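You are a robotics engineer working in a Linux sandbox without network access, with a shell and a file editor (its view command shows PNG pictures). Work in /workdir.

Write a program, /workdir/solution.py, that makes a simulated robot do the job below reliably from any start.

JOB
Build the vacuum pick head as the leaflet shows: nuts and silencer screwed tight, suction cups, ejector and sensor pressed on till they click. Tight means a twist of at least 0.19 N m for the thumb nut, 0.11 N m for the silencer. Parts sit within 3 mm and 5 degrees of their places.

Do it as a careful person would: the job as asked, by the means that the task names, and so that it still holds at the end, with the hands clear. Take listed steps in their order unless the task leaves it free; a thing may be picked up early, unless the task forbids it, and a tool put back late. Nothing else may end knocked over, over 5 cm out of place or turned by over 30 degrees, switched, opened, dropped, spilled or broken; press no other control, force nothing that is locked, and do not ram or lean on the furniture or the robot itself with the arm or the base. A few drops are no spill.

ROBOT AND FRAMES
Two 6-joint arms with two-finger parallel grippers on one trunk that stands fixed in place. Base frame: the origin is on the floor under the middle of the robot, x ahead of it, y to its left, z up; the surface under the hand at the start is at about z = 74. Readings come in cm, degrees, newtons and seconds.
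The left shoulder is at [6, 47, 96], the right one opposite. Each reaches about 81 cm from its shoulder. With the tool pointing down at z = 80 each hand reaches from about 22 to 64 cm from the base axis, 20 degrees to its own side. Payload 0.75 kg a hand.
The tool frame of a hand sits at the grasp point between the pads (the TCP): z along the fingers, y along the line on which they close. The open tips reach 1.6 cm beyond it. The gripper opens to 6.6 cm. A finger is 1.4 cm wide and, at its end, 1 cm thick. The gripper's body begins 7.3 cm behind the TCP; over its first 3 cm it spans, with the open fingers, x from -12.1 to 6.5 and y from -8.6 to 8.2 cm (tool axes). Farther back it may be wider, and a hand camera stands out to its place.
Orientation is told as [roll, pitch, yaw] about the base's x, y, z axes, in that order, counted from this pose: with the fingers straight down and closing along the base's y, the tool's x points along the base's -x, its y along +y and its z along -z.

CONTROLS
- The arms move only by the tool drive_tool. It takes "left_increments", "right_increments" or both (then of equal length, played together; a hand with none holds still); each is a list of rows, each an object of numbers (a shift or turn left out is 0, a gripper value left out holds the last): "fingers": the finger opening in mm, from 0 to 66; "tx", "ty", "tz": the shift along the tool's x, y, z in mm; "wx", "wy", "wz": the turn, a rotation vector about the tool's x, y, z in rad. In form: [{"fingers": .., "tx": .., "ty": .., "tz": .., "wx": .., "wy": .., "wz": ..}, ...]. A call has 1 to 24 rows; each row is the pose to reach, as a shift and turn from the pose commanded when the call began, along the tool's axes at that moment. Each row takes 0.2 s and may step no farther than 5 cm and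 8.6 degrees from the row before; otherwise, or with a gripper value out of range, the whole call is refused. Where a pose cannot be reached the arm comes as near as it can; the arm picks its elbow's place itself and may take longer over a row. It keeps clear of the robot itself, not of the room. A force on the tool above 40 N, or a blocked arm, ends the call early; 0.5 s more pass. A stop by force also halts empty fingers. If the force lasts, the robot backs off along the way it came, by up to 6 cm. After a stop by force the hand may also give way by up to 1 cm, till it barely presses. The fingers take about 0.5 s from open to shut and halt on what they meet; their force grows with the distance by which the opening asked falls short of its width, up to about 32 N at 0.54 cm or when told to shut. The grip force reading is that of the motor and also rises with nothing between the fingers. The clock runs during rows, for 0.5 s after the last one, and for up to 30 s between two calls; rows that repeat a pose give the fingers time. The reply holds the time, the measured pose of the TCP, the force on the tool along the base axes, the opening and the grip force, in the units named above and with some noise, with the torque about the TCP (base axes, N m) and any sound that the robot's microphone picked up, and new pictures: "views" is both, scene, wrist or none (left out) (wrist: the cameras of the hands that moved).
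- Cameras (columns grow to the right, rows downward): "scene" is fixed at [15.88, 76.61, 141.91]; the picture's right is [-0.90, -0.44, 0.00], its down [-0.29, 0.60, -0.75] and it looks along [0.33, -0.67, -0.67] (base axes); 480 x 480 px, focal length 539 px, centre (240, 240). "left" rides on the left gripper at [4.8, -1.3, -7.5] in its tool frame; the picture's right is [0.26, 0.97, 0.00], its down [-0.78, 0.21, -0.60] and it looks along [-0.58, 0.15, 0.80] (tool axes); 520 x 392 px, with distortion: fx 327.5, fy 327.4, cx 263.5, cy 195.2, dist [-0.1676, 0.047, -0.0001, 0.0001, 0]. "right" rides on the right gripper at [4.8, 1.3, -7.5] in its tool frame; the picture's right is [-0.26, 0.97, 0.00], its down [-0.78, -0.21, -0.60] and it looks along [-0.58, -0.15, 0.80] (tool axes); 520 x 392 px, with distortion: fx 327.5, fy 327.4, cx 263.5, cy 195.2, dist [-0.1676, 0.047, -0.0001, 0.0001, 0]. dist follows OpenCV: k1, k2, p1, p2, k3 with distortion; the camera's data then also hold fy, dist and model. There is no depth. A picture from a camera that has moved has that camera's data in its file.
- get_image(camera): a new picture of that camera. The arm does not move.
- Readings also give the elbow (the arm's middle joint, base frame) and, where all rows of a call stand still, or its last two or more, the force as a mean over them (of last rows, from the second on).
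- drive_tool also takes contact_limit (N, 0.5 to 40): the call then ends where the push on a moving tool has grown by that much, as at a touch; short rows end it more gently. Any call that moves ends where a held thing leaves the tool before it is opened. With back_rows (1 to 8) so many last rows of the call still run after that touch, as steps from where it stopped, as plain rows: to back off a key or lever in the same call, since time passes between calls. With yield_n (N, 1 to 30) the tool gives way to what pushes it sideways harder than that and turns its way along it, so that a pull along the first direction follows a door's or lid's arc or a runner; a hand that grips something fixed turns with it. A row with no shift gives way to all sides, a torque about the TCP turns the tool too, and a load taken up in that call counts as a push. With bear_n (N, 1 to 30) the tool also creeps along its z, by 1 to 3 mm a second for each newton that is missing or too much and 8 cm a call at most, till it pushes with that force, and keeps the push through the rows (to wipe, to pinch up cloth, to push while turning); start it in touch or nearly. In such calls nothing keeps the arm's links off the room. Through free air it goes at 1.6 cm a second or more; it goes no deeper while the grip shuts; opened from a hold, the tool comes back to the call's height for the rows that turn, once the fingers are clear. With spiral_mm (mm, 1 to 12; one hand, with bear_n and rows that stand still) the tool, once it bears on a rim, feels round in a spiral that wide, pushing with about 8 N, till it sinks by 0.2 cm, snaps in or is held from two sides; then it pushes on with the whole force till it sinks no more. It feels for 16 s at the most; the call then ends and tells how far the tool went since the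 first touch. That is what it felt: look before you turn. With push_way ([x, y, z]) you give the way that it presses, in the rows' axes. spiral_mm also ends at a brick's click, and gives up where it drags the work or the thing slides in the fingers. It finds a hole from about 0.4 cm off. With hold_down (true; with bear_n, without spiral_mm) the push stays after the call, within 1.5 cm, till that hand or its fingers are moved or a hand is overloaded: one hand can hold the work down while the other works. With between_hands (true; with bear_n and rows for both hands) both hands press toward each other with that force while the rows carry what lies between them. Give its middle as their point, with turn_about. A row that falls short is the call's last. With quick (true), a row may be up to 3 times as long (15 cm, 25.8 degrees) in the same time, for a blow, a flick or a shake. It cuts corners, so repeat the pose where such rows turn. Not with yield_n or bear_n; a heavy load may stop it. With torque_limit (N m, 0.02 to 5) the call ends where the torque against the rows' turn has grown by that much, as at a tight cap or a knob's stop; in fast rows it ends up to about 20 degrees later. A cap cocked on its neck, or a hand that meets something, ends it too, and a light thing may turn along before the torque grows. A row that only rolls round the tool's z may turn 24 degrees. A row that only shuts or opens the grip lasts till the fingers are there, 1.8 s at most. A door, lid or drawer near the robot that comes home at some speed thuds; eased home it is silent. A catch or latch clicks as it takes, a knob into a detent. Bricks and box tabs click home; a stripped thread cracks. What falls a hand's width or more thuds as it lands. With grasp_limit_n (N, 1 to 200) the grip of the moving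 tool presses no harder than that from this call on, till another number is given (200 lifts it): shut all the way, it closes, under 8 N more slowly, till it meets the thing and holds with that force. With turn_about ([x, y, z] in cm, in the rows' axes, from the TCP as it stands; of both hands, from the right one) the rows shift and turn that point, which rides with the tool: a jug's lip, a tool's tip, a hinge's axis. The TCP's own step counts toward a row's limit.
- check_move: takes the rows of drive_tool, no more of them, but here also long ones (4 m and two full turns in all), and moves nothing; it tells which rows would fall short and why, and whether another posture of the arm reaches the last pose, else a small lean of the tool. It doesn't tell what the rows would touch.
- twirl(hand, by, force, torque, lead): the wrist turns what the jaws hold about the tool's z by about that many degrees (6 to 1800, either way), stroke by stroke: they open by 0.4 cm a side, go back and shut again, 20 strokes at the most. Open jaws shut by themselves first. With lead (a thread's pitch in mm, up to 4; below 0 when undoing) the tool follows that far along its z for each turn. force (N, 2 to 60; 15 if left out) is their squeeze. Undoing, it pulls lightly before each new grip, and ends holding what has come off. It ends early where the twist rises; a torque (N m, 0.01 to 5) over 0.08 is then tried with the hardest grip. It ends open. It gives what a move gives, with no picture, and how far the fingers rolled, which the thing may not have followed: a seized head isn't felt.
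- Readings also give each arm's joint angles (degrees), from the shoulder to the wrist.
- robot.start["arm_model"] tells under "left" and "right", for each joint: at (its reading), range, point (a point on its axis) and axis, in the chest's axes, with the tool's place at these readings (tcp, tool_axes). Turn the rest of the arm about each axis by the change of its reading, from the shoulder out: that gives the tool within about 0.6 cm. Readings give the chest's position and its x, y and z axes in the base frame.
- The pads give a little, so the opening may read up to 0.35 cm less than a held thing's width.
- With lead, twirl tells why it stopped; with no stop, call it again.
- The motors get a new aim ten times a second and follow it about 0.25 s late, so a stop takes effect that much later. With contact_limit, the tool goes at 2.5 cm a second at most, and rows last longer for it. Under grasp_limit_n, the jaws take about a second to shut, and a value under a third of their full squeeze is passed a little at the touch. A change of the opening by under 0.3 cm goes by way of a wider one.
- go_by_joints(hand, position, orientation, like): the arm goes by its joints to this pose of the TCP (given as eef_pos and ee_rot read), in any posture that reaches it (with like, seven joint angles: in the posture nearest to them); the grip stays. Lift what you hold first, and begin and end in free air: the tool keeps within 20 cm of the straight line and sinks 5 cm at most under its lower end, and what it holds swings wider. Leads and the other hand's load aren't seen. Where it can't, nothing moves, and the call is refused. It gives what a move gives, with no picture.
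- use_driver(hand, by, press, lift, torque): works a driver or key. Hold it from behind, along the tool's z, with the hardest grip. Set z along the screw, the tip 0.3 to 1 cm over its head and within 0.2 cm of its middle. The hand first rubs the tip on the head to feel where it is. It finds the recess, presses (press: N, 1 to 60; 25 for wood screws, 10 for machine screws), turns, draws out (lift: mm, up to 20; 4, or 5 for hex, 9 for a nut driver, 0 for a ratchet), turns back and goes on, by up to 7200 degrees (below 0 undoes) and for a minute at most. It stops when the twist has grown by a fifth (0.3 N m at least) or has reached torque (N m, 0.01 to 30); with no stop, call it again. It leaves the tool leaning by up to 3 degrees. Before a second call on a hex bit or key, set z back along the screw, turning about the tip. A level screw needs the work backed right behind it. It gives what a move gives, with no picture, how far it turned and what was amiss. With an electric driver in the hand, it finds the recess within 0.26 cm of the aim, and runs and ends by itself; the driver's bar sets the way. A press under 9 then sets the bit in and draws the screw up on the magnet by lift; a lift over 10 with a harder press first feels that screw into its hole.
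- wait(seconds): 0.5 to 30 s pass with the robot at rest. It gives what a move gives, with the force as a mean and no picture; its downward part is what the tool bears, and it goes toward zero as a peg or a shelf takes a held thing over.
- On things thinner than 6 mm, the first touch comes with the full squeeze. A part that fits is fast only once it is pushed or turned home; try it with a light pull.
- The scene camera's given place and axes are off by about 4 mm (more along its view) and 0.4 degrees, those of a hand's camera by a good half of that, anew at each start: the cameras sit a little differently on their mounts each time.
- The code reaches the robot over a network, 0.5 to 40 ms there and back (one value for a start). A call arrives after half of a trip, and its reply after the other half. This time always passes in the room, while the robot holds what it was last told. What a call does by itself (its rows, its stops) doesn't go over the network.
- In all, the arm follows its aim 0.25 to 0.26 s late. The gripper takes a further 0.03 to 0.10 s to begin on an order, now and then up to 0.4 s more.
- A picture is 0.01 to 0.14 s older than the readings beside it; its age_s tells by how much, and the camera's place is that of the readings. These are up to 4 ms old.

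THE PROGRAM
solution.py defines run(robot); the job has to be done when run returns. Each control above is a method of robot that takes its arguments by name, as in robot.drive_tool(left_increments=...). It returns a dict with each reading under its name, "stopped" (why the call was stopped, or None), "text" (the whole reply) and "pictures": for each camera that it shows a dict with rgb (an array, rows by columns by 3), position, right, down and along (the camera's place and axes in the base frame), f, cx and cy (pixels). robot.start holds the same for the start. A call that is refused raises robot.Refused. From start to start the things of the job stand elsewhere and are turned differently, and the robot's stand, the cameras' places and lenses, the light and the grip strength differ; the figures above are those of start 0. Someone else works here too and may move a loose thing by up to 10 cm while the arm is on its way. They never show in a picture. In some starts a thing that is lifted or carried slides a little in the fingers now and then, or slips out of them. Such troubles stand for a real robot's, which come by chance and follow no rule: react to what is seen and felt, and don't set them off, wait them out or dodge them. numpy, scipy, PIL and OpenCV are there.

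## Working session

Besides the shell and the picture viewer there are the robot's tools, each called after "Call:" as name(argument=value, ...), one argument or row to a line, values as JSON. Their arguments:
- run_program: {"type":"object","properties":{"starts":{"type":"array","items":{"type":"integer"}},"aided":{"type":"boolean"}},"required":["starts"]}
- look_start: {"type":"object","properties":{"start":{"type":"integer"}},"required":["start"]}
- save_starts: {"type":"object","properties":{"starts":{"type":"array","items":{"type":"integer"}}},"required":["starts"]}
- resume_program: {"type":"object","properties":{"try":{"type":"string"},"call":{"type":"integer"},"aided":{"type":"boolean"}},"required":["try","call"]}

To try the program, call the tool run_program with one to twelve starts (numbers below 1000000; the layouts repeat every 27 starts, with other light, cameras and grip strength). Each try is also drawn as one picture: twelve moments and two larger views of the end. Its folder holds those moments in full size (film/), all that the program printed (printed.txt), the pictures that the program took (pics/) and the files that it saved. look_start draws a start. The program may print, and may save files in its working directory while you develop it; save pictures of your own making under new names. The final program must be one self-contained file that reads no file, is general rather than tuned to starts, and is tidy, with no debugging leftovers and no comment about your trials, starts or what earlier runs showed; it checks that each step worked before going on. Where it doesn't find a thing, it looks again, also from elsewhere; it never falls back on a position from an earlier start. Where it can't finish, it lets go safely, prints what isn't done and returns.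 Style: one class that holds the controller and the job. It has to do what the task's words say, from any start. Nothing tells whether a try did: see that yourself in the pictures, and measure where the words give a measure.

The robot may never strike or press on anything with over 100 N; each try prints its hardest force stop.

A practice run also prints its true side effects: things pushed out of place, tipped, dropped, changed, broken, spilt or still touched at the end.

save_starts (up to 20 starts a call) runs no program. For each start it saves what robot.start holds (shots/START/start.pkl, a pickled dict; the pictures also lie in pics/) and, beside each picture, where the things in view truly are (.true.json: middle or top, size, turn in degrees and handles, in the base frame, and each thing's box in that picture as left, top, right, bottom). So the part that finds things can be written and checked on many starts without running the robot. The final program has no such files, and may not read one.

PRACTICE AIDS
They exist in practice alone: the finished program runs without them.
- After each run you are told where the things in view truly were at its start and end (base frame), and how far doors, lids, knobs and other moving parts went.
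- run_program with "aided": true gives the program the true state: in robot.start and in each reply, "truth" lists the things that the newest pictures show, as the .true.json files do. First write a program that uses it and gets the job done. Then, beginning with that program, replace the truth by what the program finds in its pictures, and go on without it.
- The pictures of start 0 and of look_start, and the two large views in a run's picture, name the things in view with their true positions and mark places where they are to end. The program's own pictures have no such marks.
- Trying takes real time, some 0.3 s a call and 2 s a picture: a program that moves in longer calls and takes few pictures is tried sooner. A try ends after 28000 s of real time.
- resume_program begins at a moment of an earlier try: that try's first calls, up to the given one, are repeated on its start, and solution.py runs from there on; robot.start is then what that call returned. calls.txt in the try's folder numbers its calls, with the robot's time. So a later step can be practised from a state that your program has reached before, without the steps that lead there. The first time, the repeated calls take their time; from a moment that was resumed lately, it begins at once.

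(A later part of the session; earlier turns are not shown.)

Call:
run_program(
  starts=[1000,1011,1018,1015,1009,1005,1014,1002,1013,1012,1004,1003],
  aided=true,
)

```text
start 1000: the program ran to its end; ended at 1109 s after 694 calls; force stops 0; side effects: none; picture: runs/038_start1000/film.png
truly, at the start (base frame, cm): pick head body middle [38.5, -9.0, 76.4], turned -176.0 degrees; brass stem middle [57.2, 21.0, 76.6], turned -13.0 degrees; brass stem middle [56.2, 25.5, 76.6], turned 174.0 degrees; brass stem middle [59.9, 31.3, 76.6], turned -89.0 degrees; brass stem middle [46.7, 3.2, 76.6], turned 132.0 degrees; retaining strip middle [58.0, -44.2, 75.4], turned -85.0 degrees; thumb nut middle [59.0, -3.3, 74.7], turned 57.0 degrees; thumb nut middle [31.4, -40.9, 74.7], turned -163.0 degrees; silencer middle [55.8, -18.8, 76.2], turned 67.0 degrees; ejector cartridge middle [29.8, -32.6, 75.6], turned -3.0 degrees; vacuum sensor middle [35.8, -25.1, 76.2], turned -65.0 degrees; suction cup middle [42.2, 11.3, 74.9], turned -167.0 degrees; suction cup middle [34.4, 1.0, 74.9], turned 3.0 degrees; suction cup middle [51.4, 10.9, 74.9], turned 21.0 degrees; suction cup middle [54.8, 5.2, 74.9], turned -134.0 degrees; fitting stand middle [40.1, -32.4, 75.0], turned -90.0 degrees
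truly, at the end (base frame, cm): pick head body middle [36.6, -15.0, 76.4], turned -176.0 degrees; brass stem middle [38.8, -12.0, 78.0], turned -85.0 degrees; brass stem middle [33.8, -12.4, 78.0], turned 104.0 degrees; brass stem middle [28.9, -12.7, 78.0], turned -143.0 degrees; brass stem middle [43.8, -11.6, 78.0], turned 136.0 degrees; retaining strip middle [36.4, -12.2, 77.3], turned 4.0 degrees; thumb nut middle [24.0, -13.1, 78.4], turned -2.0 degrees; thumb nut middle [48.7, -11.2, 78.4], turned -154.0 degrees; silencer middle [36.8, -18.2, 78.0], turned 89.0 degrees; ejector cartridge middle [42.3, -17.8, 76.6], turned 1.0 degrees; vacuum sensor middle [31.3, -18.7, 77.2], turned 4.0 degrees; suction cup middle [38.8, -12.0, 81.0], turned 76.0 degrees; suction cup middle [43.8, -11.6, 81.0], turned -7.0 degrees; suction cup middle [28.9, -12.7, 81.0], turned -19.0 degrees; suction cup middle [33.8, -12.4, 81.0], turned -160.0 degrees; stem stand middle [45.5, 27.0, 74.9], turned -90.0 degrees
The pick head is built.

start 1011: the program ran to its end; ended at 1127 s after 706 calls; force stops 0; side effects: none; picture: runs/038_start1011/film.png
truly, at the start (base frame, cm): pick head body middle [43.6, -10.0, 76.4], turned 176.0 degrees; brass stem middle [33.4, 18.8, 76.6], turned 36.0 degrees; brass stem middle [56.8, 6.6, 76.6], turned -11.0 degrees; brass stem middle [42.8, 2.5, 76.6], turned 161.0 degrees; brass stem middle [51.2, 37.1, 76.6], turned 94.0 degrees; retaining strip middle [62.8, -41.9, 75.0], turned -97.0 degrees; thumb nut middle [35.1, -34.8, 74.7], turned 31.0 degrees; thumb nut middle [32.0, -29.3, 74.7], turned -47.0 degrees; silencer middle [46.1, -43.9, 76.8], turned 55.0 degrees; ejector cartridge middle [60.1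, -22.9, 75.6], turned 150.0 degrees; vacuum sensor middle [39.8, -24.3, 75.6], turned 169.0 degrees; suction cup middle [34.7, 27.2, 74.9], turned 176.0 degrees; suction cup middle [64.6, 33.0, 74.9], turned -50.0 degrees; suction cup middle [67.7, 25.8, 74.9], turned 144.0 degrees; suction cup middle [60.9, 12.0, 74.9], turned -160.0 degrees; fitting stand middle [46.9, -37.6, 75.0], turned -84.0 degrees
truly, at the end (base frame, cm): pick head body middle [43.2, -11.8, 76.4], turned 149.0 degrees; brass stem middle [38.2, -5.5, 78.0], turned 81.0 degrees; brass stem middle [46.8, -10.7, 78.0], turned -70.0 degrees; brass stem middle [51.1, -13.2, 78.0], turned 145.0 degrees; brass stem middle [42.5, -8.1, 78.0], turned 93.0 degrees; retaining strip middle [44.7, -9.4, 77.3], turned 149.0 degrees; thumb nut middle [55.3, -15.7, 78.4], turned 6.0 degrees; thumb nut middle [34.0, -3.1, 78.4], turned -40.0 degrees; silencer middle [41.5, -14.6, 78.0], turned 93.0 degrees; ejector cartridge middle [46.3, -17.4, 76.7], turned 44.0 degrees; vacuum sensor middle [36.8, -11.8, 77.2], turned 149.0 degrees; suction cup middle [46.8, -10.7, 81.0], turned -50.0 degrees; suction cup middle [51.1, -13.2, 81.0], turned -110.0 degrees; suction cup middle [38.2, -5.5, 81.0], turned 98.0 degrees; suction cup middle [42.5, -8.1, 81.0], turned 169.0 degrees; stem stand middle [50.5, 22.0, 74.9], turned -90.0 degrees
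The pick head is built.

start 1018: the program ran to its end; ended at 1213 s after 763 calls; force stops 0; side effects: none; picture: runs/038_start1018/film.png
truly, at the start (base frame, cm): pick head body middle [44.7, -13.9, 76.4], turned -87.0 degrees; brass stem middle [59.8, 28.9, 76.6], turned -17.0 degrees; brass stem middle [38.3, 11.0, 76.6], turned 87.0 degrees; brass stem middle [41.7, 25.0, 76.6], turned 113.0 degrees; brass stem middle [35.3, 16.4, 76.6], turned -5.0 degrees; retaining strip middle [61.1, -27.9, 75.0], turned -117.0 degrees; thumb nut middle [52.0, -50.1, 74.8], turned 178.0 degrees; thumb nut middle [34.6, -50.6, 74.7], turned -134.0 degrees; silencer middle [54.3, -3.8, 76.2], turned -110.0 degrees; ejector cartridge middle [33.4, -23.5, 75.6], turned 7.0 degrees; vacuum sensor middle [51.2, -57.0, 75.6], turned -13.0 degrees; suction cup middle [66.0, 7.1, 74.9], turned -27.0 degrees; suction cup middle [32.9, 0.0, 74.9], turned 40.0 degrees; suction cup middle [32.9, 23.8, 74.9], turned -163.0 degrees; suction cup middle [57.2, 8.0, 74.9], turned 74.0 degrees; fitting stand middle [45.5, -42.0, 75.0], turned -90.0 degrees
truly, at the end (base frame, cm): pick head body middle [44.2, -13.7, 76.4], turned -88.0 degrees; brass stem middle [41.0, -6.4, 78.0], turned -77.0 degrees; brass stem middle [41.2, -11.3, 78.0], turned 47.0 degrees; brass stem middle [41.7, -21.3, 78.0], turned 59.0 degrees; brass stem middle [41.5, -16.4, 78.0], turned 74.0 degrees; retaining strip middle [41.3, -13.9, 77.3], turned -88.0 degrees; thumb nut middle [41.9, -26.2, 78.4], turned -106.0 degrees; thumb nut middle [40.9, -1.4, 78.4], turned -93.0 degrees; silencer middle [47.5, -13.6, 78.0], turned -88.0 degrees; ejector cartridge middle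 [47.3, -8.1, 76.6], turned 10.0 degrees; vacuum sensor middle [47.7, -19.1, 77.2], turned 92.0 degrees; suction cup middle [41.7, -21.3, 81.0], turned -129.0 degrees; suction cup middle [41.0, -6.4, 81.0], turned 28.0 degrees; suction cup middle [41.2, -11.3, 81.0], turned -10.0 degrees; suction cup middle [41.5, -16.4, 81.0], turned 2.0 degrees; fitting stand middle [45.5, -42.0, 75.0], turned -90.0 degrees
The pick head is built.

start 1015: the program ran to its end; ended at 1339 s after 884 calls; force stops 0; side effects: none; picture: runs/038_start1015/film.png
truly, at the start (base frame, cm): pick head body middle [41.6, -3.0, 76.4], turned -90.0 degrees; brass stem middle [25.6, 28.8, 76.6], turned 117.0 degrees; brass stem middle [60.8, 2.9, 76.6], turned -157.0 degrees; brass stem middle [41.6, 31.0, 77.2], turned -57.0 degrees; brass stem middle [62.8, -12.2, 76.6], turned -81.0 degrees; retaining strip middle [55.1, -37.6, 75.6], turned -96.0 degrees; thumb nut middle [35.5, -22.9, 74.7], turned -150.0 degrees; thumb nut middle [38.0, -42.7, 75.3], turned -108.0 degrees; silencer middle [59.9, -1.3, 76.2], turned -3.0 degrees; ejector cartridge middle [58.2, -11.6, 75.6], turned -32.0 degrees; vacuum sensor middle [60.0, -17.9, 75.6], turned -9.0 degrees; suction cup middle [54.3, 9.2, 74.9], turned 151.0 degrees; suction cup middle [30.8, 5.4, 74.9], turned 14.0 degrees; suction cup middle [41.2, 43.6, 74.9], turned 176.0 degrees; suction cup middle [27.7, 12.3, 74.9], turned -130.0 degrees; stem stand middle [45.3, 27.3, 74.9], turned -89.0 degrees
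truly, at the end (base frame, cm): pick head body middle [40.7, -3.1, 76.4], turned -90.0 degrees; brass stem middle [37.9, -0.6, 78.0], turned -168.0 degrees; brass stem middle [37.8, -10.6, 78.0], turned -127.0 degrees; brass stem middle [37.9, 4.4, 78.0], turned -88.0 degrees; brass stem middle [37.9, -5.6, 78.0], turned -34.0 degrees; retaining strip middle [37.9, -3.1, 77.3], turned -90.0 degrees; thumb nut middle [37.9, 9.3, 78.4], turned -145.0 degrees; thumb nut middle [37.8, -15.5, 78.4], turned -149.0 degrees; silencer middle [43.9, -3.1, 78.0], turned -129.0 degrees; ejector cartridge middle [43.9, 2.3, 76.7], turned 22.0 degrees; vacuum sensor middle [43.9, -8.6, 77.2], turned 90.0 degrees; suction cup middle [37.9, -5.6, 81.0], turned 135.0 degrees; suction cup middle [37.9, 4.4, 81.0], turned 13.0 degrees; suction cup middle [37.8, -10.6, 81.0], turned -35.0 degrees; suction cup middle [37.9, -0.6, 81.0], turned -145.0 degrees; fitting stand middle [40.5, -34.3, 75.0], turned -87.0 degrees
Setback: the nut is not where it was
The pick head is built.

start 1009: the program ran to its end; ended at 1218 s after 770 calls; force stops 0; side effects: none; picture: runs/038_start1009/film.png
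truly, at the start (base frame, cm): pick head body middle [45.5, 2.0, 76.4], turned -91.0 degrees; brass stem middle [56.6, 19.4, 76.6], turned -143.0 degrees; brass stem middle [27.4, -4.5, 76.6], turned 60.0 degrees; brass stem middle [29.9, 8.5, 76.6], turned 157.0 degrees; brass stem middle [57.3, -6.3, 76.6], turned -158.0 degrees; retaining strip middle [56.4, -32.6, 75.5], turned 82.0 degrees; thumb nut middle [30.2, -10.9, 74.7], turned 156.0 degrees; thumb nut middle [40.2, -19.4, 75.3], turned 165.0 degrees; silencer middle [29.7, 1.9, 76.2], turned 104.0 degrees; vacuum sensor middle [44.3, -38.4, 75.6], turned -62.0 degrees; suction cup middle [53.8, 45.9, 74.9], turned 19.0 degrees; suction cup middle [28.1, 16.8, 74.9], turned -136.0 degrees; suction cup middle [56.2, 13.2, 74.9], turned -141.0 degrees; suction cup middle [34.2, 0.0, 74.9], turned -163.0 degrees; fitting stand middle [35.5, -27.0, 75.0], turned -90.0 degrees; strip rest middle [56.9, -25.8, 74.6], turned -95.0 degrees
truly, at the end (base frame, cm): pick head body middle [42.6, 5.5, 76.4], turned -92.0 degrees; brass stem middle [40.1, 13.1, 78.0], turned -150.0 degrees; brass stem middle [39.7, 3.1, 78.0], turned 56.0 degrees; brass stem middle [39.9, 8.1, 78.0], turned 169.0 degrees; brass stem middle [39.5, -1.9, 78.0], turned -148.0 degrees; retaining strip middle [39.9, 5.6, 77.3], turned -92.0 degrees; thumb nut middle [40.3, 18.0, 78.4], turned 166.0 degrees; thumb nut middle [39.3, -6.8, 78.4], turned 155.0 degrees; silencer middle [45.9, 5.4, 78.0], turned 107.0 degrees; ejector cartridge middle [46.1, 10.9, 76.6], turned 68.0 degrees; vacuum sensor middle [45.7, -0.1, 77.2], turned 87.0 degrees; suction cup middle [40.1, 13.1, 81.0], turned -28.0 degrees; suction cup middle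 [39.5, -1.9, 81.0], turned -93.0 degrees; suction cup middle [39.7, 3.1, 81.0], turned -172.0 degrees; suction cup middle [39.9, 8.1, 81.0], turned -104.0 degrees; stem stand middle [40.5, 32.0, 74.9], turned -90.0 degrees
Setback: the ejector is not where it was
Setback: the ejector is not where it was
Setback: the ejector is not where it was
The pick head is built.

start 1005: the program ran to its end; ended at 1168 s after 760 calls; force stops 0; side effects: none; picture: runs/038_start1005/film.png
truly, at the start (base frame, cm): pick head body middle [40.3, -6.0, 76.4], turned -110.0 degrees; brass stem middle [40.1, 17.5, 76.6], turned -78.0 degrees; brass stem middle [32.4, 25.3, 76.6], turned 115.0 degrees; brass stem middle [30.8, 18.1, 76.6], turned 72.0 degrees; brass stem middle [54.3, 3.4, 76.6], turned 110.0 degrees; retaining strip middle [58.5, -32.1, 75.5], turned -100.0 degrees; thumb nut middle [42.8, -39.4, 75.3], turned 162.0 degrees; thumb nut middle [74.9, -30.9, 74.7], turned -158.0 degrees; silencer middle [69.7, -23.9, 76.2], turned -22.0 degrees; ejector cartridge middle [52.0, -28.0, 75.6], turned -16.0 degrees; vacuum sensor middle [36.7, -45.2, 75.6], turned -6.0 degrees; suction cup middle [60.9, 41.9, 74.9], turned -46.0 degrees; suction cup middle [58.0, 18.2, 74.9], turned -47.0 degrees; suction cup middle [56.6, -6.5, 74.9], turned -82.0 degrees; suction cup middle [57.9, 8.9, 74.9], turned -23.0 degrees; stem stand middle [50.5, 27.0, 74.9], turned -90.0 degrees
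truly, at the end (base frame, cm): pick head body middle [39.9, -6.1, 76.4], turned -108.0 degrees; brass stem middle [39.5, 2.0, 78.0], turned -80.0 degrees; brass stem middle [36.5, -7.6, 78.0], turned 141.0 degrees; brass stem middle [38.0, -2.8, 78.0], turned 54.0 degrees; brass stem middle [34.9, -12.3, 78.0], turned 76.0 degrees; retaining strip middle [37.3, -5.1, 77.3], turned -108.0 degrees; thumb nut middle [41.0, 6.6, 78.4], turned -143.0 degrees; thumb nut middle [33.4, -17.0, 78.4], turned -39.0 degrees; silencer middle [43.0, -7.1, 78.0], turned -37.0 degrees; ejector cartridge middle [44.7, -1.9, 76.6], turned 145.0 degrees; vacuum sensor middle [41.3, -12.3, 77.2], turned 72.0 degrees; suction cup middle [39.5, 2.0, 81.0], turned -95.0 degrees; suction cup middle [38.0, -2.8, 81.0], turned -96.0 degrees; suction cup middle [36.5, -7.6, 81.0], turned -70.0 degrees; suction cup middle [34.9, -12.3, 81.0], turned -26.0 degrees; fitting stand middle [45.5, -32.0, 75.0], turned -90.0 degrees
The pick head is built.

start 1014: the program ran to its end; ended at 1241 s after 815 calls; force stops 0; side effects: none; picture: runs/038_start1014/film.png
truly, at the start (base frame, cm): pick head body middle [46.2, 19.2, 76.4], turned -2.0 degrees; brass stem middle [41.8, 43.7, 77.2], turned 9.0 degrees; brass stem middle [61.4, 7.8, 76.6], turned 95.0 degrees; brass stem middle [35.3, 30.3, 76.6], turned 92.0 degrees; brass stem middle [48.0, 39.4, 77.2], turned 160.0 degrees; retaining strip middle [53.6, -11.3, 75.2], turned -97.0 degrees; thumb nut middle [32.4, -34.7, 74.7], turned -31.0 degrees; thumb nut middle [42.8, -35.5, 74.7], turned -149.0 degrees; silencer middle [27.3, -18.1, 76.2], turned 43.0 degrees; ejector cartridge middle [38.5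, -10.6, 75.6], turned 119.0 degrees; vacuum sensor middle [44.9, 7.6, 75.6], turned -107.0 degrees; suction cup middle [27.4, 48.0, 74.9], turned -166.0 degrees; suction cup middle [29.0, 35.1, 74.9], turned 88.0 degrees; suction cup middle [54.3, 44.4, 75.1], turned -69.0 degrees; suction cup middle [31.4, 9.0, 74.9], turned 179.0 degrees; fitting stand middle [40.5, -22.0, 75.0], turned -90.0 degrees
truly, at the end (base frame, cm): pick head body middle [42.4, 21.6, 76.4], turned -4.0 degrees; brass stem middle [39.8, 19.0, 78.0], turned -39.0 degrees; brass stem middle [49.7, 18.3, 78.0], turned 46.0 degrees; brass stem middle [34.8, 19.3, 78.0], turned 74.0 degrees; brass stem middle [44.7, 18.6, 78.0], turned 141.0 degrees; retaining strip middle [42.2, 18.8, 77.3], turned -4.0 degrees; thumb nut middle [29.9, 19.7, 78.4], turned -31.0 degrees; thumb nut middle [54.6, 17.9, 78.4], turned -99.0 degrees; silencer middle [42.7, 24.9, 78.0], turned 71.0 degrees; ejector cartridge middle [37.2, 25.2, 76.6], turned -49.0 degrees; vacuum sensor middle [48.1, 24.5, 77.2], turned -4.0 degrees; suction cup middle [39.8, 19.0, 81.0], turned 159.0 degrees; suction cup middle [44.7, 18.6, 81.0], turned -171.0 degrees; suction cup middle [49.7, 18.3, 81.0], turned 113.0 degrees; suction cup middle [34.8, 19.3, 81.0], turned -170.0 degrees; stem stand middle [48.2, 39.5, 74.9], turned -71.0 degrees
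The pick head is built.

start 1002: the program ran to its end; ended at 1212 s after 709 calls; force stops 1, the hardest at 42 N; side effects: none; picture: runs/038_start1002/film.png
truly, at the start (base frame, cm): pick head body middle [41.8, -7.2, 76.4], turned 88.0 degrees; brass stem middle [46.3, 13.5, 76.6], turned -130.0 degrees; brass stem middle [54.2, 30.7, 76.6], turned 174.0 degrees; brass stem middle [29.4, 5.0, 76.6], turned 62.0 degrees; brass stem middle [33.5, 13.8, 76.6], turned 50.0 degrees; retaining strip middle [29.2, -33.2, 74.4], turned -101.0 degrees; thumb nut middle [53.3, 4.7, 74.7], turned -129.0 degrees; thumb nut middle [43.3, -28.6, 75.3], turned -114.0 degrees; silencer middle [27.4, -11.4, 76.2], turned -124.0 degrees; ejector cartridge middle [56.4, -6.4, 75.6], turned -134.0 degrees; vacuum sensor middle [71.5, -22.8, 75.6], turned 133.0 degrees; suction cup middle [53.9, 0.0, 74.9], turned 7.0 degrees; suction cup middle [58.5, 11.0, 74.9], turned 144.0 degrees; suction cup middle [49.5, 27.3, 75.0], turned 74.0 degrees; suction cup middle [48.9, 20.5, 75.1], turned -112.0 degrees; stem stand middle [42.8, 31.4, 74.9], turned -99.0 degrees
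truly, at the end (base frame, cm): pick head body middle [41.1, -7.1, 76.4], turned 88.0 degrees; brass stem middle [44.1, 0.3, 78.0], turned -131.0 degrees; brass stem middle [44.0, -4.7, 78.0], turned 168.0 degrees; brass stem middle [43.7, -14.7, 78.0], turned 46.0 degrees; brass stem middle [43.8, -9.7, 78.0], turned 58.0 degrees; retaining strip middle [43.9, -7.2, 77.3], turned -92.0 degrees; thumb nut middle [44.3, 5.2, 78.4], turned 56.0 degrees; thumb nut middle [43.6, -19.6, 78.4], turned -171.0 degrees; silencer middle [37.8, -7.1, 78.0], turned -155.0 degrees; ejector cartridge middle [37.7, -12.6, 76.7], turned 89.0 degrees; vacuum sensor middle [38.0, -1.6, 77.2], turned 89.0 degrees; suction cup middle [43.7, -14.7, 81.0], turned -145.0 degrees; suction cup middle [43.8, -9.7, 81.0], turned 142.0 degrees; suction cup middle [44.0, -4.7, 81.0], turned -66.0 degrees; suction cup middle [44.1, 0.3, 81.0], turned -153.0 degrees; stem stand middle [42.8, 31.4, 74.9], turned -99.0 degrees
Setback: the hand did not get to its place
The pick head is built.

start 1013: the program ran to its end; ended at 536 s after 230 calls; force stops 0; side effects: none; picture: runs/038_start1013/film.png
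truly, at the start (base frame, cm): pick head body middle [41.4, 7.9, 76.4], turned -90.0 degrees; brass stem middle [49.8, 34.8, 77.3], turned 116.0 degrees; brass stem middle [27.6, 29.3, 76.6], turned -104.0 degrees; brass stem middle [31.3, 22.2, 76.6], turned 107.0 degrees; brass stem middle [44.4, 37.7, 77.2], turned 168.0 degrees; retaining strip middle [73.8, -24.4, 74.4], turned 79.0 degrees; thumb nut middle [51.6, 3.6, 74.7], turned -19.0 degrees; thumb nut middle [34.7, -18.8, 75.3], turned 0.0 degrees; silencer middle [30.7, 13.8, 76.2], turned -33.0 degrees; ejector cartridge middle [34.8, -40.9, 75.6], turned 145.0 degrees; vacuum sensor middle [29.6, -4.3, 75.6], turned 159.0 degrees; suction cup middle [56.5, 17.0, 74.9], turned 50.0 degrees; suction cup middle [56.2, 25.4, 74.9], turned 107.0 degrees; suction cup middle [35.7, 26.3, 74.9], turned -52.0 degrees; suction cup middle [46.6, 48.9, 75.1], turned 178.0 degrees; fitting stand middle [40.4, -23.9, 75.0], turned -73.0 degrees
truly, at the end (base frame, cm): pick head body middle [41.4, 7.9, 76.4], turned -90.0 degrees; brass stem middle [49.8, 34.8, 77.3], turned 116.0 degrees; brass stem middle [27.6, 29.3, 76.6], turned -104.0 degrees; brass stem middle [31.3, 22.2, 76.6], turned 107.0 degrees; retaining strip middle [73.8, -24.4, 74.4], turned 79.0 degrees; thumb nut middle [51.6, 3.6, 74.7], turned -19.0 degrees; thumb nut middle [34.7, -18.8, 75.3], turned 0.0 degrees; ejector cartridge middle [34.8, -40.9, 75.6], turned 145.0 degrees; vacuum sensor middle [29.6, -4.3, 75.6], turned 159.0 degrees; suction cup middle [56.5, 17.0, 74.9], turned 50.0 degrees; suction cup middle [35.7, 26.3, 74.9], turned -52.0 degrees; suction cup middle [46.6, 48.9, 75.1], turned 178.0 degrees; stem stand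 middle [46.7, 37.1, 74.9], turned -85.0 degrees; fitting stand middle [40.4, -23.9, 75.0], turned -73.0 degrees; strip rest middle [53.5, -24.5, 74.6], turned -90.0 degrees
Stopped: the body was not seen well enough to calibrate the arms
Not done: stem, stem, stem, stem, strip, nut, nut, silencer, ejector, sensor, cup, cup, cup, cup

start 1012: the program ran to its end; ended at 1372 s after 913 calls; force stops 0; side effects: none; picture: runs/038_start1012/film.png
truly, at the start (base frame, cm): pick head body middle [48.7, -7.8, 76.4], turned -91.0 degrees; brass stem middle [40.9, 17.9, 76.6], turned -57.0 degrees; brass stem middle [61.5, 14.9, 76.6], turned -103.0 degrees; brass stem middle [35.0, -13.5, 76.6], turned 49.0 degrees; brass stem middle [41.0, 26.0, 76.6], turned -52.0 degrees; retaining strip middle [61.9, -41.9, 75.4], turned 71.0 degrees; thumb nut middle [58.3, -18.5, 74.7], turned -34.0 degrees; thumb nut middle [34.3, -39.4, 74.7], turned -34.0 degrees; silencer middle [61.1, -10.3, 76.2], turned -94.0 degrees; ejector cartridge middle [35.6, -34.5, 75.6], turned 89.0 degrees; vacuum sensor middle [45.9, -50.6, 75.6], turned 81.0 degrees; suction cup middle [62.1, 21.6, 74.9], turned 83.0 degrees; suction cup middle [35.5, 27.6, 74.9], turned 36.0 degrees; suction cup middle [62.7, 5.0, 74.9], turned 118.0 degrees; suction cup middle [38.3, 36.4, 74.9], turned -82.0 degrees; fitting stand middle [45.5, -37.0, 75.0], turned -90.0 degrees
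truly, at the end (base frame, cm): pick head body middle [43.6, -7.9, 76.4], turned -91.0 degrees; brass stem middle [40.7, -10.3, 78.0], turned 168.0 degrees; brass stem middle [40.6, -15.3, 78.0], turned -170.0 degrees; brass stem middle [40.9, -0.3, 78.0], turned 55.0 degrees; brass stem middle [40.7, -5.3, 78.0], turned -146.0 degrees; retaining strip middle [40.7, -7.8, 77.3], turned 89.0 degrees; thumb nut middle [40.5, -20.3, 78.4], turned 97.0 degrees; thumb nut middle [41.0, 4.5, 78.4], turned -172.0 degrees; silencer middle [46.8, -8.0, 78.0], turned -93.0 degrees; ejector cartridge middle [46.9, -2.5, 76.6], turned -123.0 degrees; vacuum sensor middle [46.7, -13.5, 77.2], turned 89.0 degrees; suction cup middle [40.7, -10.3, 81.0], turned 81.0 degrees; suction cup middle [40.9, -0.3, 81.0], turned -27.0 degrees; suction cup middle [40.6, -15.3, 81.0], turned 117.0 degrees; suction cup middle [40.7, -5.3, 81.0], turned 172.0 degrees; fitting stand middle [45.5, -37.0, 75.0], turned -90.0 degrees
Setback: the nut is not where it was
The pick head is built.

start 1004: the program ran to its end; ended at 1284 s after 762 calls; force stops 0; side effects: none; picture: runs/038_start1004/film.png
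truly, at the start (base frame, cm): pick head body middle [30.1, 8.7, 76.4], turned 90.0 degrees; brass stem middle [53.2, 12.9, 76.6], turned -104.0 degrees; brass stem middle [41.5, 7.7, 76.6], turned 161.0 degrees; brass stem middle [36.7, -14.8, 76.6], turned -127.0 degrees; brass stem middle [48.3, -8.9, 76.6], turned -110.0 degrees; retaining strip middle [58.4, -33.5, 75.6], turned 104.0 degrees; thumb nut middle [46.6, -18.1, 74.7], turned 121.0 degrees; thumb nut middle [41.0, -45.2, 75.0], turned -109.0 degrees; silencer middle [29.3, -19.8, 76.2], turned -105.0 degrees; ejector cartridge middle [33.5, -8.9, 75.6], turned 49.0 degrees; vacuum sensor middle [48.6, -4.0, 75.6], turned -5.0 degrees; suction cup middle [34.7, 40.3, 74.9], turned 56.0 degrees; suction cup middle [59.3, 11.5, 74.9], turned -11.0 degrees; suction cup middle [34.7, 26.9, 74.9], turned 0.0 degrees; suction cup middle [39.7, -4.1, 74.9], turned 109.0 degrees; stem stand middle [45.5, 27.0, 74.9], turned -90.0 degrees
truly, at the end (base frame, cm): pick head body middle [29.7, 8.7, 76.4], turned 89.0 degrees; brass stem middle [32.5, 11.1, 78.0], turned -120.0 degrees; brass stem middle [32.4, 1.1, 78.0], turned 146.0 degrees; brass stem middle [32.5, 6.1, 78.0], turned -110.0 degrees; brass stem middle [32.6, 16.1, 78.0], turned -117.0 degrees; retaining strip middle [32.4, 8.5, 77.3], turned -91.0 degrees; thumb nut middle [32.4, -3.8, 78.4], turned 90.0 degrees; thumb nut middle [32.7, 21.0, 78.4], turned -149.0 degrees; silencer middle [26.4, 8.7, 78.0], turned -160.0 degrees; ejector cartridge middle [26.3, 3.2, 76.7], turned 33.0 degrees; vacuum sensor middle [26.5, 14.2, 77.2], turned -90.0 degrees; suction cup middle [32.5, 6.1, 81.0], turned 11.0 degrees; suction cup middle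 [32.6, 16.1, 81.0], turned -17.0 degrees; suction cup middle [32.5, 11.1, 81.0], turned -15.0 degrees; suction cup middle [32.4, 1.1, 81.0], turned 109.0 degrees; stem stand middle [45.5, 27.0, 74.9], turned -90.0 degrees
The pick head is built.

start 1003: the program ran to its end; ended at 1426 s after 923 calls; force stops 0; side effects: none; picture: runs/038_start1003/film.png
truly, at the start (base frame, cm): pick head body middle [48.3, -10.6, 76.4], turned 180.0 degrees; brass stem middle [45.1, 4.0, 76.6], turned 104.0 degrees; brass stem middle [44.7, 44.5, 76.6], turned -84.0 degrees; brass stem middle [48.4, 10.0, 76.6], turned 54.0 degrees; brass stem middle [47.0, 15.4, 76.6], turned 161.0 degrees; retaining strip middle [58.9, -36.0, 75.6], turned -87.0 degrees; thumb nut middle [52.1, -22.1, 74.7], turned -38.0 degrees; thumb nut middle [28.2, -17.9, 74.7], turned -74.0 degrees; silencer middle [26.8, -29.1, 76.2], turned -156.0 degrees; ejector cartridge middle [41.9, -0.5, 75.6], turned 161.0 degrees; vacuum sensor middle [50.9, -39.7, 75.6], turned 45.0 degrees; suction cup middle [48.5, 30.0, 74.9], turned -133.0 degrees; suction cup middle [44.0, 26.6, 75.1], turned -127.0 degrees; suction cup middle [56.2, 4.4, 74.9], turned 39.0 degrees; suction cup middle [36.3, -0.3, 74.9], turned 54.0 degrees; fitting stand middle [40.5, -32.0, 75.0], turned -90.0 degrees
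truly, at the end (base frame, cm): pick head body middle [38.0, -15.4, 76.4], turned -164.0 degrees; brass stem middle [44.4, -10.6, 78.0], turned 80.0 degrees; brass stem middle [30.0, -14.7, 78.0], turned -85.0 degrees; brass stem middle [39.6, -12.0, 78.0], turned 64.0 degrees; brass stem middle [34.8, -13.4, 78.0], turned 180.0 degrees; retaining strip middle [37.2, -12.7, 77.3], turned -164.0 degrees; thumb nut middle [49.1, -9.2, 78.4], turned -47.0 degrees; thumb nut middle [25.3, -16.1, 78.4], turned -71.0 degrees; silencer middle [38.9, -18.5, 78.0], turned 158.0 degrees; ejector cartridge middle [44.2, -17.0, 76.7], turned -3.0 degrees; vacuum sensor middle [33.6, -20.0, 77.2], turned 16.0 degrees; suction cup middle [39.6, -12.0, 81.0], turned -41.0 degrees; suction cup middle [30.0, -14.7, 81.0], turned 44.0 degrees; suction cup middle [34.8, -13.4, 81.0], turned 77.0 degrees; suction cup middle [44.4, -10.6, 81.0], turned 40.0 degrees; fitting stand middle [40.5, -32.0, 75.0], turned -90.0 degrees
Setback: the nut is not where it was
Setback: the nut is not where it was
The pick head is built.
```

```bash
cd /workdir; cut -c1-420 runs/038_start1013/notes.txt; grep -a -E "DROP|SETBACK|REACH|STOP|SOUND|SWEEP|CHANNEL|cleared|Trace|Error|no clear|caught|SLID" runs/038_start*/notes.txt | cut -c1-220
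```

```text
[1] body [41.2  8.8] -90.0 0.95
[40] calibrated 14 [ 0.71  0.6   0.86  1.79  1.34  1.19  0.63  4.07  7.5   3.67 11.53  5.81  8.2   3.47] [41.6  7.9] -90.28 [array([ 0.05, -0.19, -0.25, -0.27, -0.18,  2.08]), array([-0.5 , -1.72,  1.33, -1.5 ,  1.27,  1.16])]
[40] SETBACK in calibration
[66] body [41.2  9.2] -90.0 0.76
[101] calibrated 14 [ 0.96  0.9   0.94  1.27  0.67  0.78  0.69  9.38  2.23  3.    6.1  10.62  3.31 10.16] [41.66  8.02] -90.16 [array([ 0.21, -0.12, -0.26, -0.32, -0.18,  2.07]), array([-0.21, -1.92,  1.56, -1.57,  1.14,  1.29])]
[101] SETBACK in calibration
[126] body [40.8  9.2] -90.0 0.8
[165] calibrated 14 [1.19 1.64 1.37 1.28 1.46 1.08 1.13 7.05 6.46 5.76 7.58 8.14 3.03 2.72] [41.87  8.28] -90.08 [array([ 0.57, -0.07, -0.31, -0.33, -0.11,  2.3 ]), array([-0.45, -1.13,  0.75, -1.25,  1.22,  0.86])]
[165] SETBACK in calibration
[191] body [40.8  9.2] -90.0 0.77
[229] calibrated 14 [ 0.59  1.1   0.88  1.32  0.77  0.96  0.8   3.58  3.98  6.84  2.79 12.82  4.04  6.56] [41.76  8.09] -90.16 [array([ 0.33, -0.17, -0.24, -0.31, -0.17,  2.23]), array([-0.45, -1.69,  1.18, -1.36,  1.06,  1.07])]
[229] SETBACK in calibration
[230] real 855 s, cpu 112 s
runs/038_start1000/notes.txt:[129]   caught 0.76 0.36 [ 0.   -0.01] TRUE [-0.02  0.06 -0.47]
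runs/038_start1002/notes.txt:[206] STOP drive_tool stopped in row 4 (right hand): the force on the tool passed its limit at 42 N (the readings are from after the stop); the commanded pose is now the me
runs/038_start1002/notes.txt:[206] SETBACK the hand did not get to its place 
runs/038_start1002/notes.txt:[563] no clear way
runs/038_start1003/notes.txt:[148]   SLID to [1.8  0.02 3.71] True
runs/038_start1003/notes.txt:[232]   SLID to [1.4  0.03 3.97] True
runs/038_start1003/notes.txt:[272]   SLID to [ 0.04 -0.    2.13] True
runs/038_start1003/notes.txt:[304] SETBACK the nut is not where it was 
runs/038_start1003/notes.txt:[383] SETBACK the nut is not where it was 
runs/038_start1003/notes.txt:[734]   SLID to [-0.28 -0.    3.7 ] False
runs/038_start1003/notes.txt:[761]   SLID to [-0.08 -0.01  3.4 ] False
runs/038_start1004/notes.txt:[41] SETBACK in calibration
runs/038_start1009/notes.txt:[242]   caught 2.99 2.69 [0.05 0.08] TRUE [ 0.14  0.29 -0.62]
runs/038_start1009/notes.txt:[513] SETBACK the ejector is not where it was 
runs/038_start1009/notes.txt:[545] SETBACK the ejector is not where it was 
runs/038_start1009/notes.txt:[576] SETBACK the ejector is not where it was 
runs/038_start1012/notes.txt:[1] SETBACK in calibration
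runs/038_start1012/notes.txt:[150]   SLID to [0.77 0.04 3.82] True
runs/038_start1012/notes.txt:[160]   caught 0.38 -0.1 [ 0.1  -0.07] TRUE [ 0.04 -0.13 -0.75]
runs/038_start1012/notes.txt:[162]   caught 0.48 -0.1 [0. 0.] TRUE [ 0.05 -0.18 -0.65]
runs/038_start1012/notes.txt:[164]   caught 0.43 -0.1 [0. 0.] TRUE [ 0.   -0.16 -0.7 ]
runs/038_start1012/notes.txt:[166]   caught 1.21 -0.1 [0. 0.] TRUE [ 0.13 -0.27  0.08]
runs/038_start1012/notes.txt:[168]   caught 1.82 -0.1 [0. 0.] TRUE [ 0.1  -0.5   0.69]
runs/038_start1012/notes.txt:[170]   caught 1.12 -0.1 [0. 0.] TRUE [ 0.27 -0.36 -0.01]
runs/038_start1012/notes.txt:[282]   caught 2.85 2.54 [ 0.02 -0.06] TRUE [-0.08 -0.12 -0.83]
runs/038_start1012/notes.txt:[285]   caught 2.57 2.14 [ 0. -0.] TRUE [ 0.06 -0.02 -1.11]
runs/038_start1012/notes.txt:[289]   caught 1.79 1.37 [-0.    0.04] TRUE [ 0.07 -0.05 -1.89]
runs/038_start1012/notes.txt:[293]   caught 1.03 0.63 [0.01 0.02] TRUE [-0.06 -0.13 -2.65]
runs/038_start1012/notes.txt:[392] SETBACK the nut is not where it was 
runs/038_start1013/notes.txt:[40] SETBACK in calibration
runs/038_start1013/notes.txt:[101] SETBACK in calibration
runs/038_start1013/notes.txt:[165] SETBACK in calibration
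runs/038_start1013/notes.txt:[229] SETBACK in calibration
runs/038_start1014/notes.txt:[252]   SLID to [1.6  0.   3.63] True
runs/038_start1014/notes.txt:[379]   SLID to [-0.    0.    2.25] True
runs/038_start1015/notes.txt:[1] SETBACK in calibration
runs/038_start1015/notes.txt:[330] SETBACK the nut is not where it was 
runs/038_start1018/notes.txt:[264]   caught 3.04 2.62 [0.07 0.12] TRUE [-0.09 -0.1  -0.62]
runs/038_start1018/notes.txt:[269]   caught 1.27 0.87 [0.08 0.07] TRUE [-0.26  0.01 -2.39]
```

```bash
cd /workdir && cat src/b_vision.py; sed -n '/^def body_edge_sets/,/^def [a-z_]*(.*kind/p' src/c_parts.py | head -120
```

```text
# ---------------------------------------------------------------------------- pictures

BRIGHTER = np.array([0.58, 0.58, 0.58])
BLUER = np.array([-0.8, 0.0, 0.6])
ANY_STEP = np.zeros(3)


@dataclass
class Shot:
    """A picture with the table's grey scaled to 1, and the state of the arm that took it."""
    rgb: np.ndarray
    lens: tuple
    camera: np.ndarray
    hidden: np.ndarray
    hand: str = None
    joints: np.ndarray = None
    reading: np.ndarray = None
    gap: float = 0.0


@dataclass
class Fit:
    """A model's pose, what the edges tell of it, and what share and number of them match."""
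    pose: np.ndarray
    information: np.ndarray
    share: float = 0.0
    count: int = 0


def project(lens, points):
    """Pixels of points given in the camera's axes; far off the picture for those out of view."""
    fx, fy, cx, cy, k1, k2 = lens
    plane = points[..., :2] / np.maximum(points[..., 2:], 0.2)
    square = np.minimum((plane ** 2).sum(-1, keepdims=True), 2.0)
    return plane * (1 + k1 * square + k2 * square ** 2) * (fx, fy) + (cx, cy)


def sight_lines(lens, pixels):
    fx, fy, cx, cy, k1, k2 = lens
    plane = bent = (np.asarray(pixels, float) - (cx, cy)) / (fx, fy)
    for _ in range(10):
        square = (plane ** 2).sum(-1, keepdims=True)
        plane = bent / (1 + k1 * square + k2 * square ** 2)
    return np.concatenate([plane, np.ones_like(plane[..., :1])], -1)


def pixels_of(shot, points):
    return project(shot.lens, carry(inverse(shot.camera), points))


def on_level(shot, pixels, z):
    """Where the lines of sight through these pixels meet the level z."""
    lines = sight_lines(shot.lens, pixels) @ shot.camera[:3, :3].T
    eye = shot.camera[:3, 3]
    return eye + lines * (z - eye[2]) / np.minimum(lines[..., 2:], -1e-3)


def sample(image, pixels, outside=0.0):
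    """The image's values at an (n, m, 2) array of pixels."""
    return cv2.remap(image, pixels.astype(np.float32), None, cv2.INTER_LINEAR,
                     borderMode=cv2.BORDER_CONSTANT, borderValue=(outside,) * 3)


def shown(shot, points):
    """Which points lie within the picture and are not hidden in it."""
    return sample(shot.hidden, pixels_of(shot, points)[None], 1)[0] == 0


def paint_hull(mask, pixels):
    corners = np.clip(pixels * 8, -2e4, 2e4).astype(np.int32)
    cv2.fillConvexPoly(mask, cv2.convexHull(corners), 1, shift=3)


def grown(mask, pixels):
    return cv2.dilate(mask, np.ones((2 * pixels + 1,) * 2, np.uint8))


def top_view(shot, low, high, z, step):
    """The picture redrawn as a map of the level z, indexed [x, y], and where it is known."""
    x, y = np.meshgrid(np.arange(low[0], high[0], step), np.arange(low[1], high[1], step),
                       indexing="ij")
    pixels = pixels_of(shot, np.stack([x, y, np.full_like(x, z)], -1))
    return sample(shot.rgb, pixels), sample(shot.hidden, pixels, 1) == 0


def trace_edges(shot, seen, tangents, steps, reach):
    """Looks for the picture's edge across each model edge, within reach pixels.

    Going to the left of its tangent, as seen by the camera, an edge must show the given step in
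    colour. Returns the pixels found, the normals, which were in view and which were found.
    """
    pixels = project(shot.lens, seen)
    along = unit(project(shot.lens, seen + 0.01 * tangents) - pixels)
    normals = np.c_[along[:, 1], -along[:, 0]]
    pitch = max(0.5, reach / 12)
    offsets = np.arange(-round(reach / pitch) - 3, round(reach / pitch) + 4) * pitch
    track = pixels[:, None] + offsets[:, None] * normals[:, None]
    colours = sum(sample(shot.rgb, track + side * along[:, None]) for side in (-1, 0, 1)) / 3
    covered = sample(shot.hidden, track, 1) > 0
    change = colours[:, 4:] - colours[:, :-4]
    strength = norm(change)
    wrong = np.einsum("nsc,nc->ns", change, steps) < 0.15 * strength * norm(steps)[:, None]
    tints = steps - steps.mean(1, keepdims=True)
    tinted = np.einsum("nsc,nc->ns", colours / (colours.mean(2, keepdims=True) + 0.1), tints)
    wrong &= tinted[:, 4:] - tinted[:, :-4] < 0.03
    middle = strength[:, 1:-1]
    peak = (middle >= strength[:, :-2]) & (middle > strength[:, 2:]) & (middle > 0.035)
    peak &= ~(wrong[:, 1:-1] | covered[:, 1:-5] | covered[:, 5:-1])
    merit = peak * np.sqrt(middle) * np.exp(-0.7 * (offsets[3:-3] / reach) ** 2)
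    best, rows = merit.argmax(1), np.arange(len(seen))
    before, at, after = (strength[rows, best + i] for i in range(3))
    fine = 0.5 * (before - after) / np.minimum(before - 2 * at + after, -1e-9)
    found = pixels + (offsets[best + 3] + pitch * fine)[:, None] * normals
    centre = len(offsets) // 2
    in_view = ~covered[:, centre - 2:centre + 3].any(1) & (seen[:, 2] > 1)
    return found, normals, in_view, in_view & peak[rows, best]


def match_edges(shot, edges_of, pose, reach):
    """Model points with a picture edge near them, those edges, and how many points are in view."""
    local = inverse(shot.camera) @ pose
    points, tangents, steps = edges_of(shot, pose)
    if not len(points):
        return points, points[:, :2], points[:, :2], 0
    found, normals, in_view, good = trace_edges(
        shot, carry(local, points), tangents @ local[:3, :3].T, steps, reach)
    return points[good], found[good], normals[good], in_view.sum()


def fit_model(shots, edges_of, guess, prior, reaches):
    """Moves a model till its edges lie on those of the pictures.

    edges_of(shot, pose) gives the points, tangents and colour steps of the edges that a shot
    would show; prior is the information that ties the pose to the guess.
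    """
    fit = Fit(guess, np.zeros((6, 6)))
    for reach in reaches:
        matches = [match_edges(shot, edges_of, fit.pose, reach) for shot in shots]
        scale = max(0.4, reach / 4)
        for _ in range(3):
            fit.information, counts = np.zeros((6, 6)), []
            pull = -prior @ vector_of(inverse(guess) @ fit.pose)
            for shot, (points, found, normals, _) in zip(shots, matches):
                local = inverse(shot.camera) @ fit.pose
                seen = carry(local, points)
                pixels = project(shot.lens, seen)
                misses = ((found - pixels) * normals).sum(1)
                nudged = project(shot.lens, seen + 1e-3 * local[:3, :3].T[:, None])
                slopes = ((nudged - pixels) * normals).sum(2).T / 1e-3
                slopes = np.c_[np.cross(points, slopes), slopes]
                weights = 1 / (scale ** 2 + misses ** 2)
                fit.information += slopes.T @ (slopes * weights[:, None])
                pull += slopes.T @ (weights * misses)
                allowed = 0.45 + 0.2 * reach + 0.025 * shot.lens[0] / norm(seen)
                counts.append(int((np.abs(misses) < allowed).sum()))
            fit.pose = fit.pose @ motion(np.linalg.solve(fit.information + prior, pull))
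        fit.count = sum(counts)
        fit.share = np.mean([count / max(match[3], 20) for count, match in zip(counts, matches)])
    return fit


def line_edge(start, end, step, spacing=0.5):
    start, end = np.asarray(start, float), np.asarray(end, float)
    count = max(2, int(norm(end - start) / spacing))
    points = start + (end - start) * (np.arange(count)[:, None] + 1) / (count + 1)
    return points, np.tile(unit(end - start), (count, 1)), np.tile(step, (count, 1))


def ring_of(radius, count=8):
    """Points on a level circle about the origin."""
    angles = np.arange(count) * 2 * np.pi / count
    return radius * np.c_[np.cos(angles), np.sin(angles), np.zeros(count)]


def circle_edge(centre, radius, step, count=20):
    """A level circle; step is the change of colour into it, seen from above."""
    spokes = ring_of(1.0, count)
    return np.add(centre, radius * spokes), np.cross(UP, spokes), np.tile(step, (count, 1))


def rectangle_edges(low, high, z, step, spacing=0.5):
    corners = [(low[0], low[1], z), (high[0], low[1], z), (high[0], high[1], z),
               (low[0], high[1], z)]
    return [line_edge(corners[i - 1], corners[i], step, spacing) for i in range(4)]


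def joined(edges):
    return tuple(np.concatenate(column) for column in zip(*edges))


def chosen(edges, which):
    return tuple(column[which] for column in edges)

def body_edge_sets():
    """The edges along the top and the foot of bar and block, and those of the holes."""
    tops = (rectangle_edges(*BAR, BAR[1][2], BLUER)
            + rectangle_edges(*BLOCK, BLOCK[1][2], -BRIGHTER))
    feet = (rectangle_edges(*BAR, BAR[0][2], BLUER)
            + rectangle_edges(*BLOCK, BLOCK[0][2], -BRIGHTER))
    holes = [hole(x, BAR_Y, BAR[1][2], 0.63) for x in PORT_XS]
    holes += [circle_edge((x, BAR_Y, WASHER_TOP), 0.8, ANY_STEP) for x in STUD_XS]
    holes += [hole(EJECTOR_X, BLOCK_Y, BLOCK[1][2], 0.65), hole(0, BLOCK_Y, BLOCK[1][2], 0.515)]
    return joined(tops), joined(feet), joined(holes)


def body_edges(shot, pose, details=True):
    """The body's outline in a shot; with details also its inner edges and holes."""
    eye = eye_of(shot, pose)
    tops, feet, holes = body_edge_sets()
    facing = (np.cross(tops[1], UP) * (eye - tops[0])).sum(1) > 0
    sets = [chosen(tops, ~facing), chosen(feet, facing)]
    if details:
        sets += [holes, chosen((tops[0], tops[1], 0 * tops[2]), facing)]
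    edges = joined(sets)
    return chosen(edges, ~behind_box(eye, edges[0], BAR) & ~behind_box(eye, edges[0], BLOCK))


def edges_among(things, kind, shot, pose):
```

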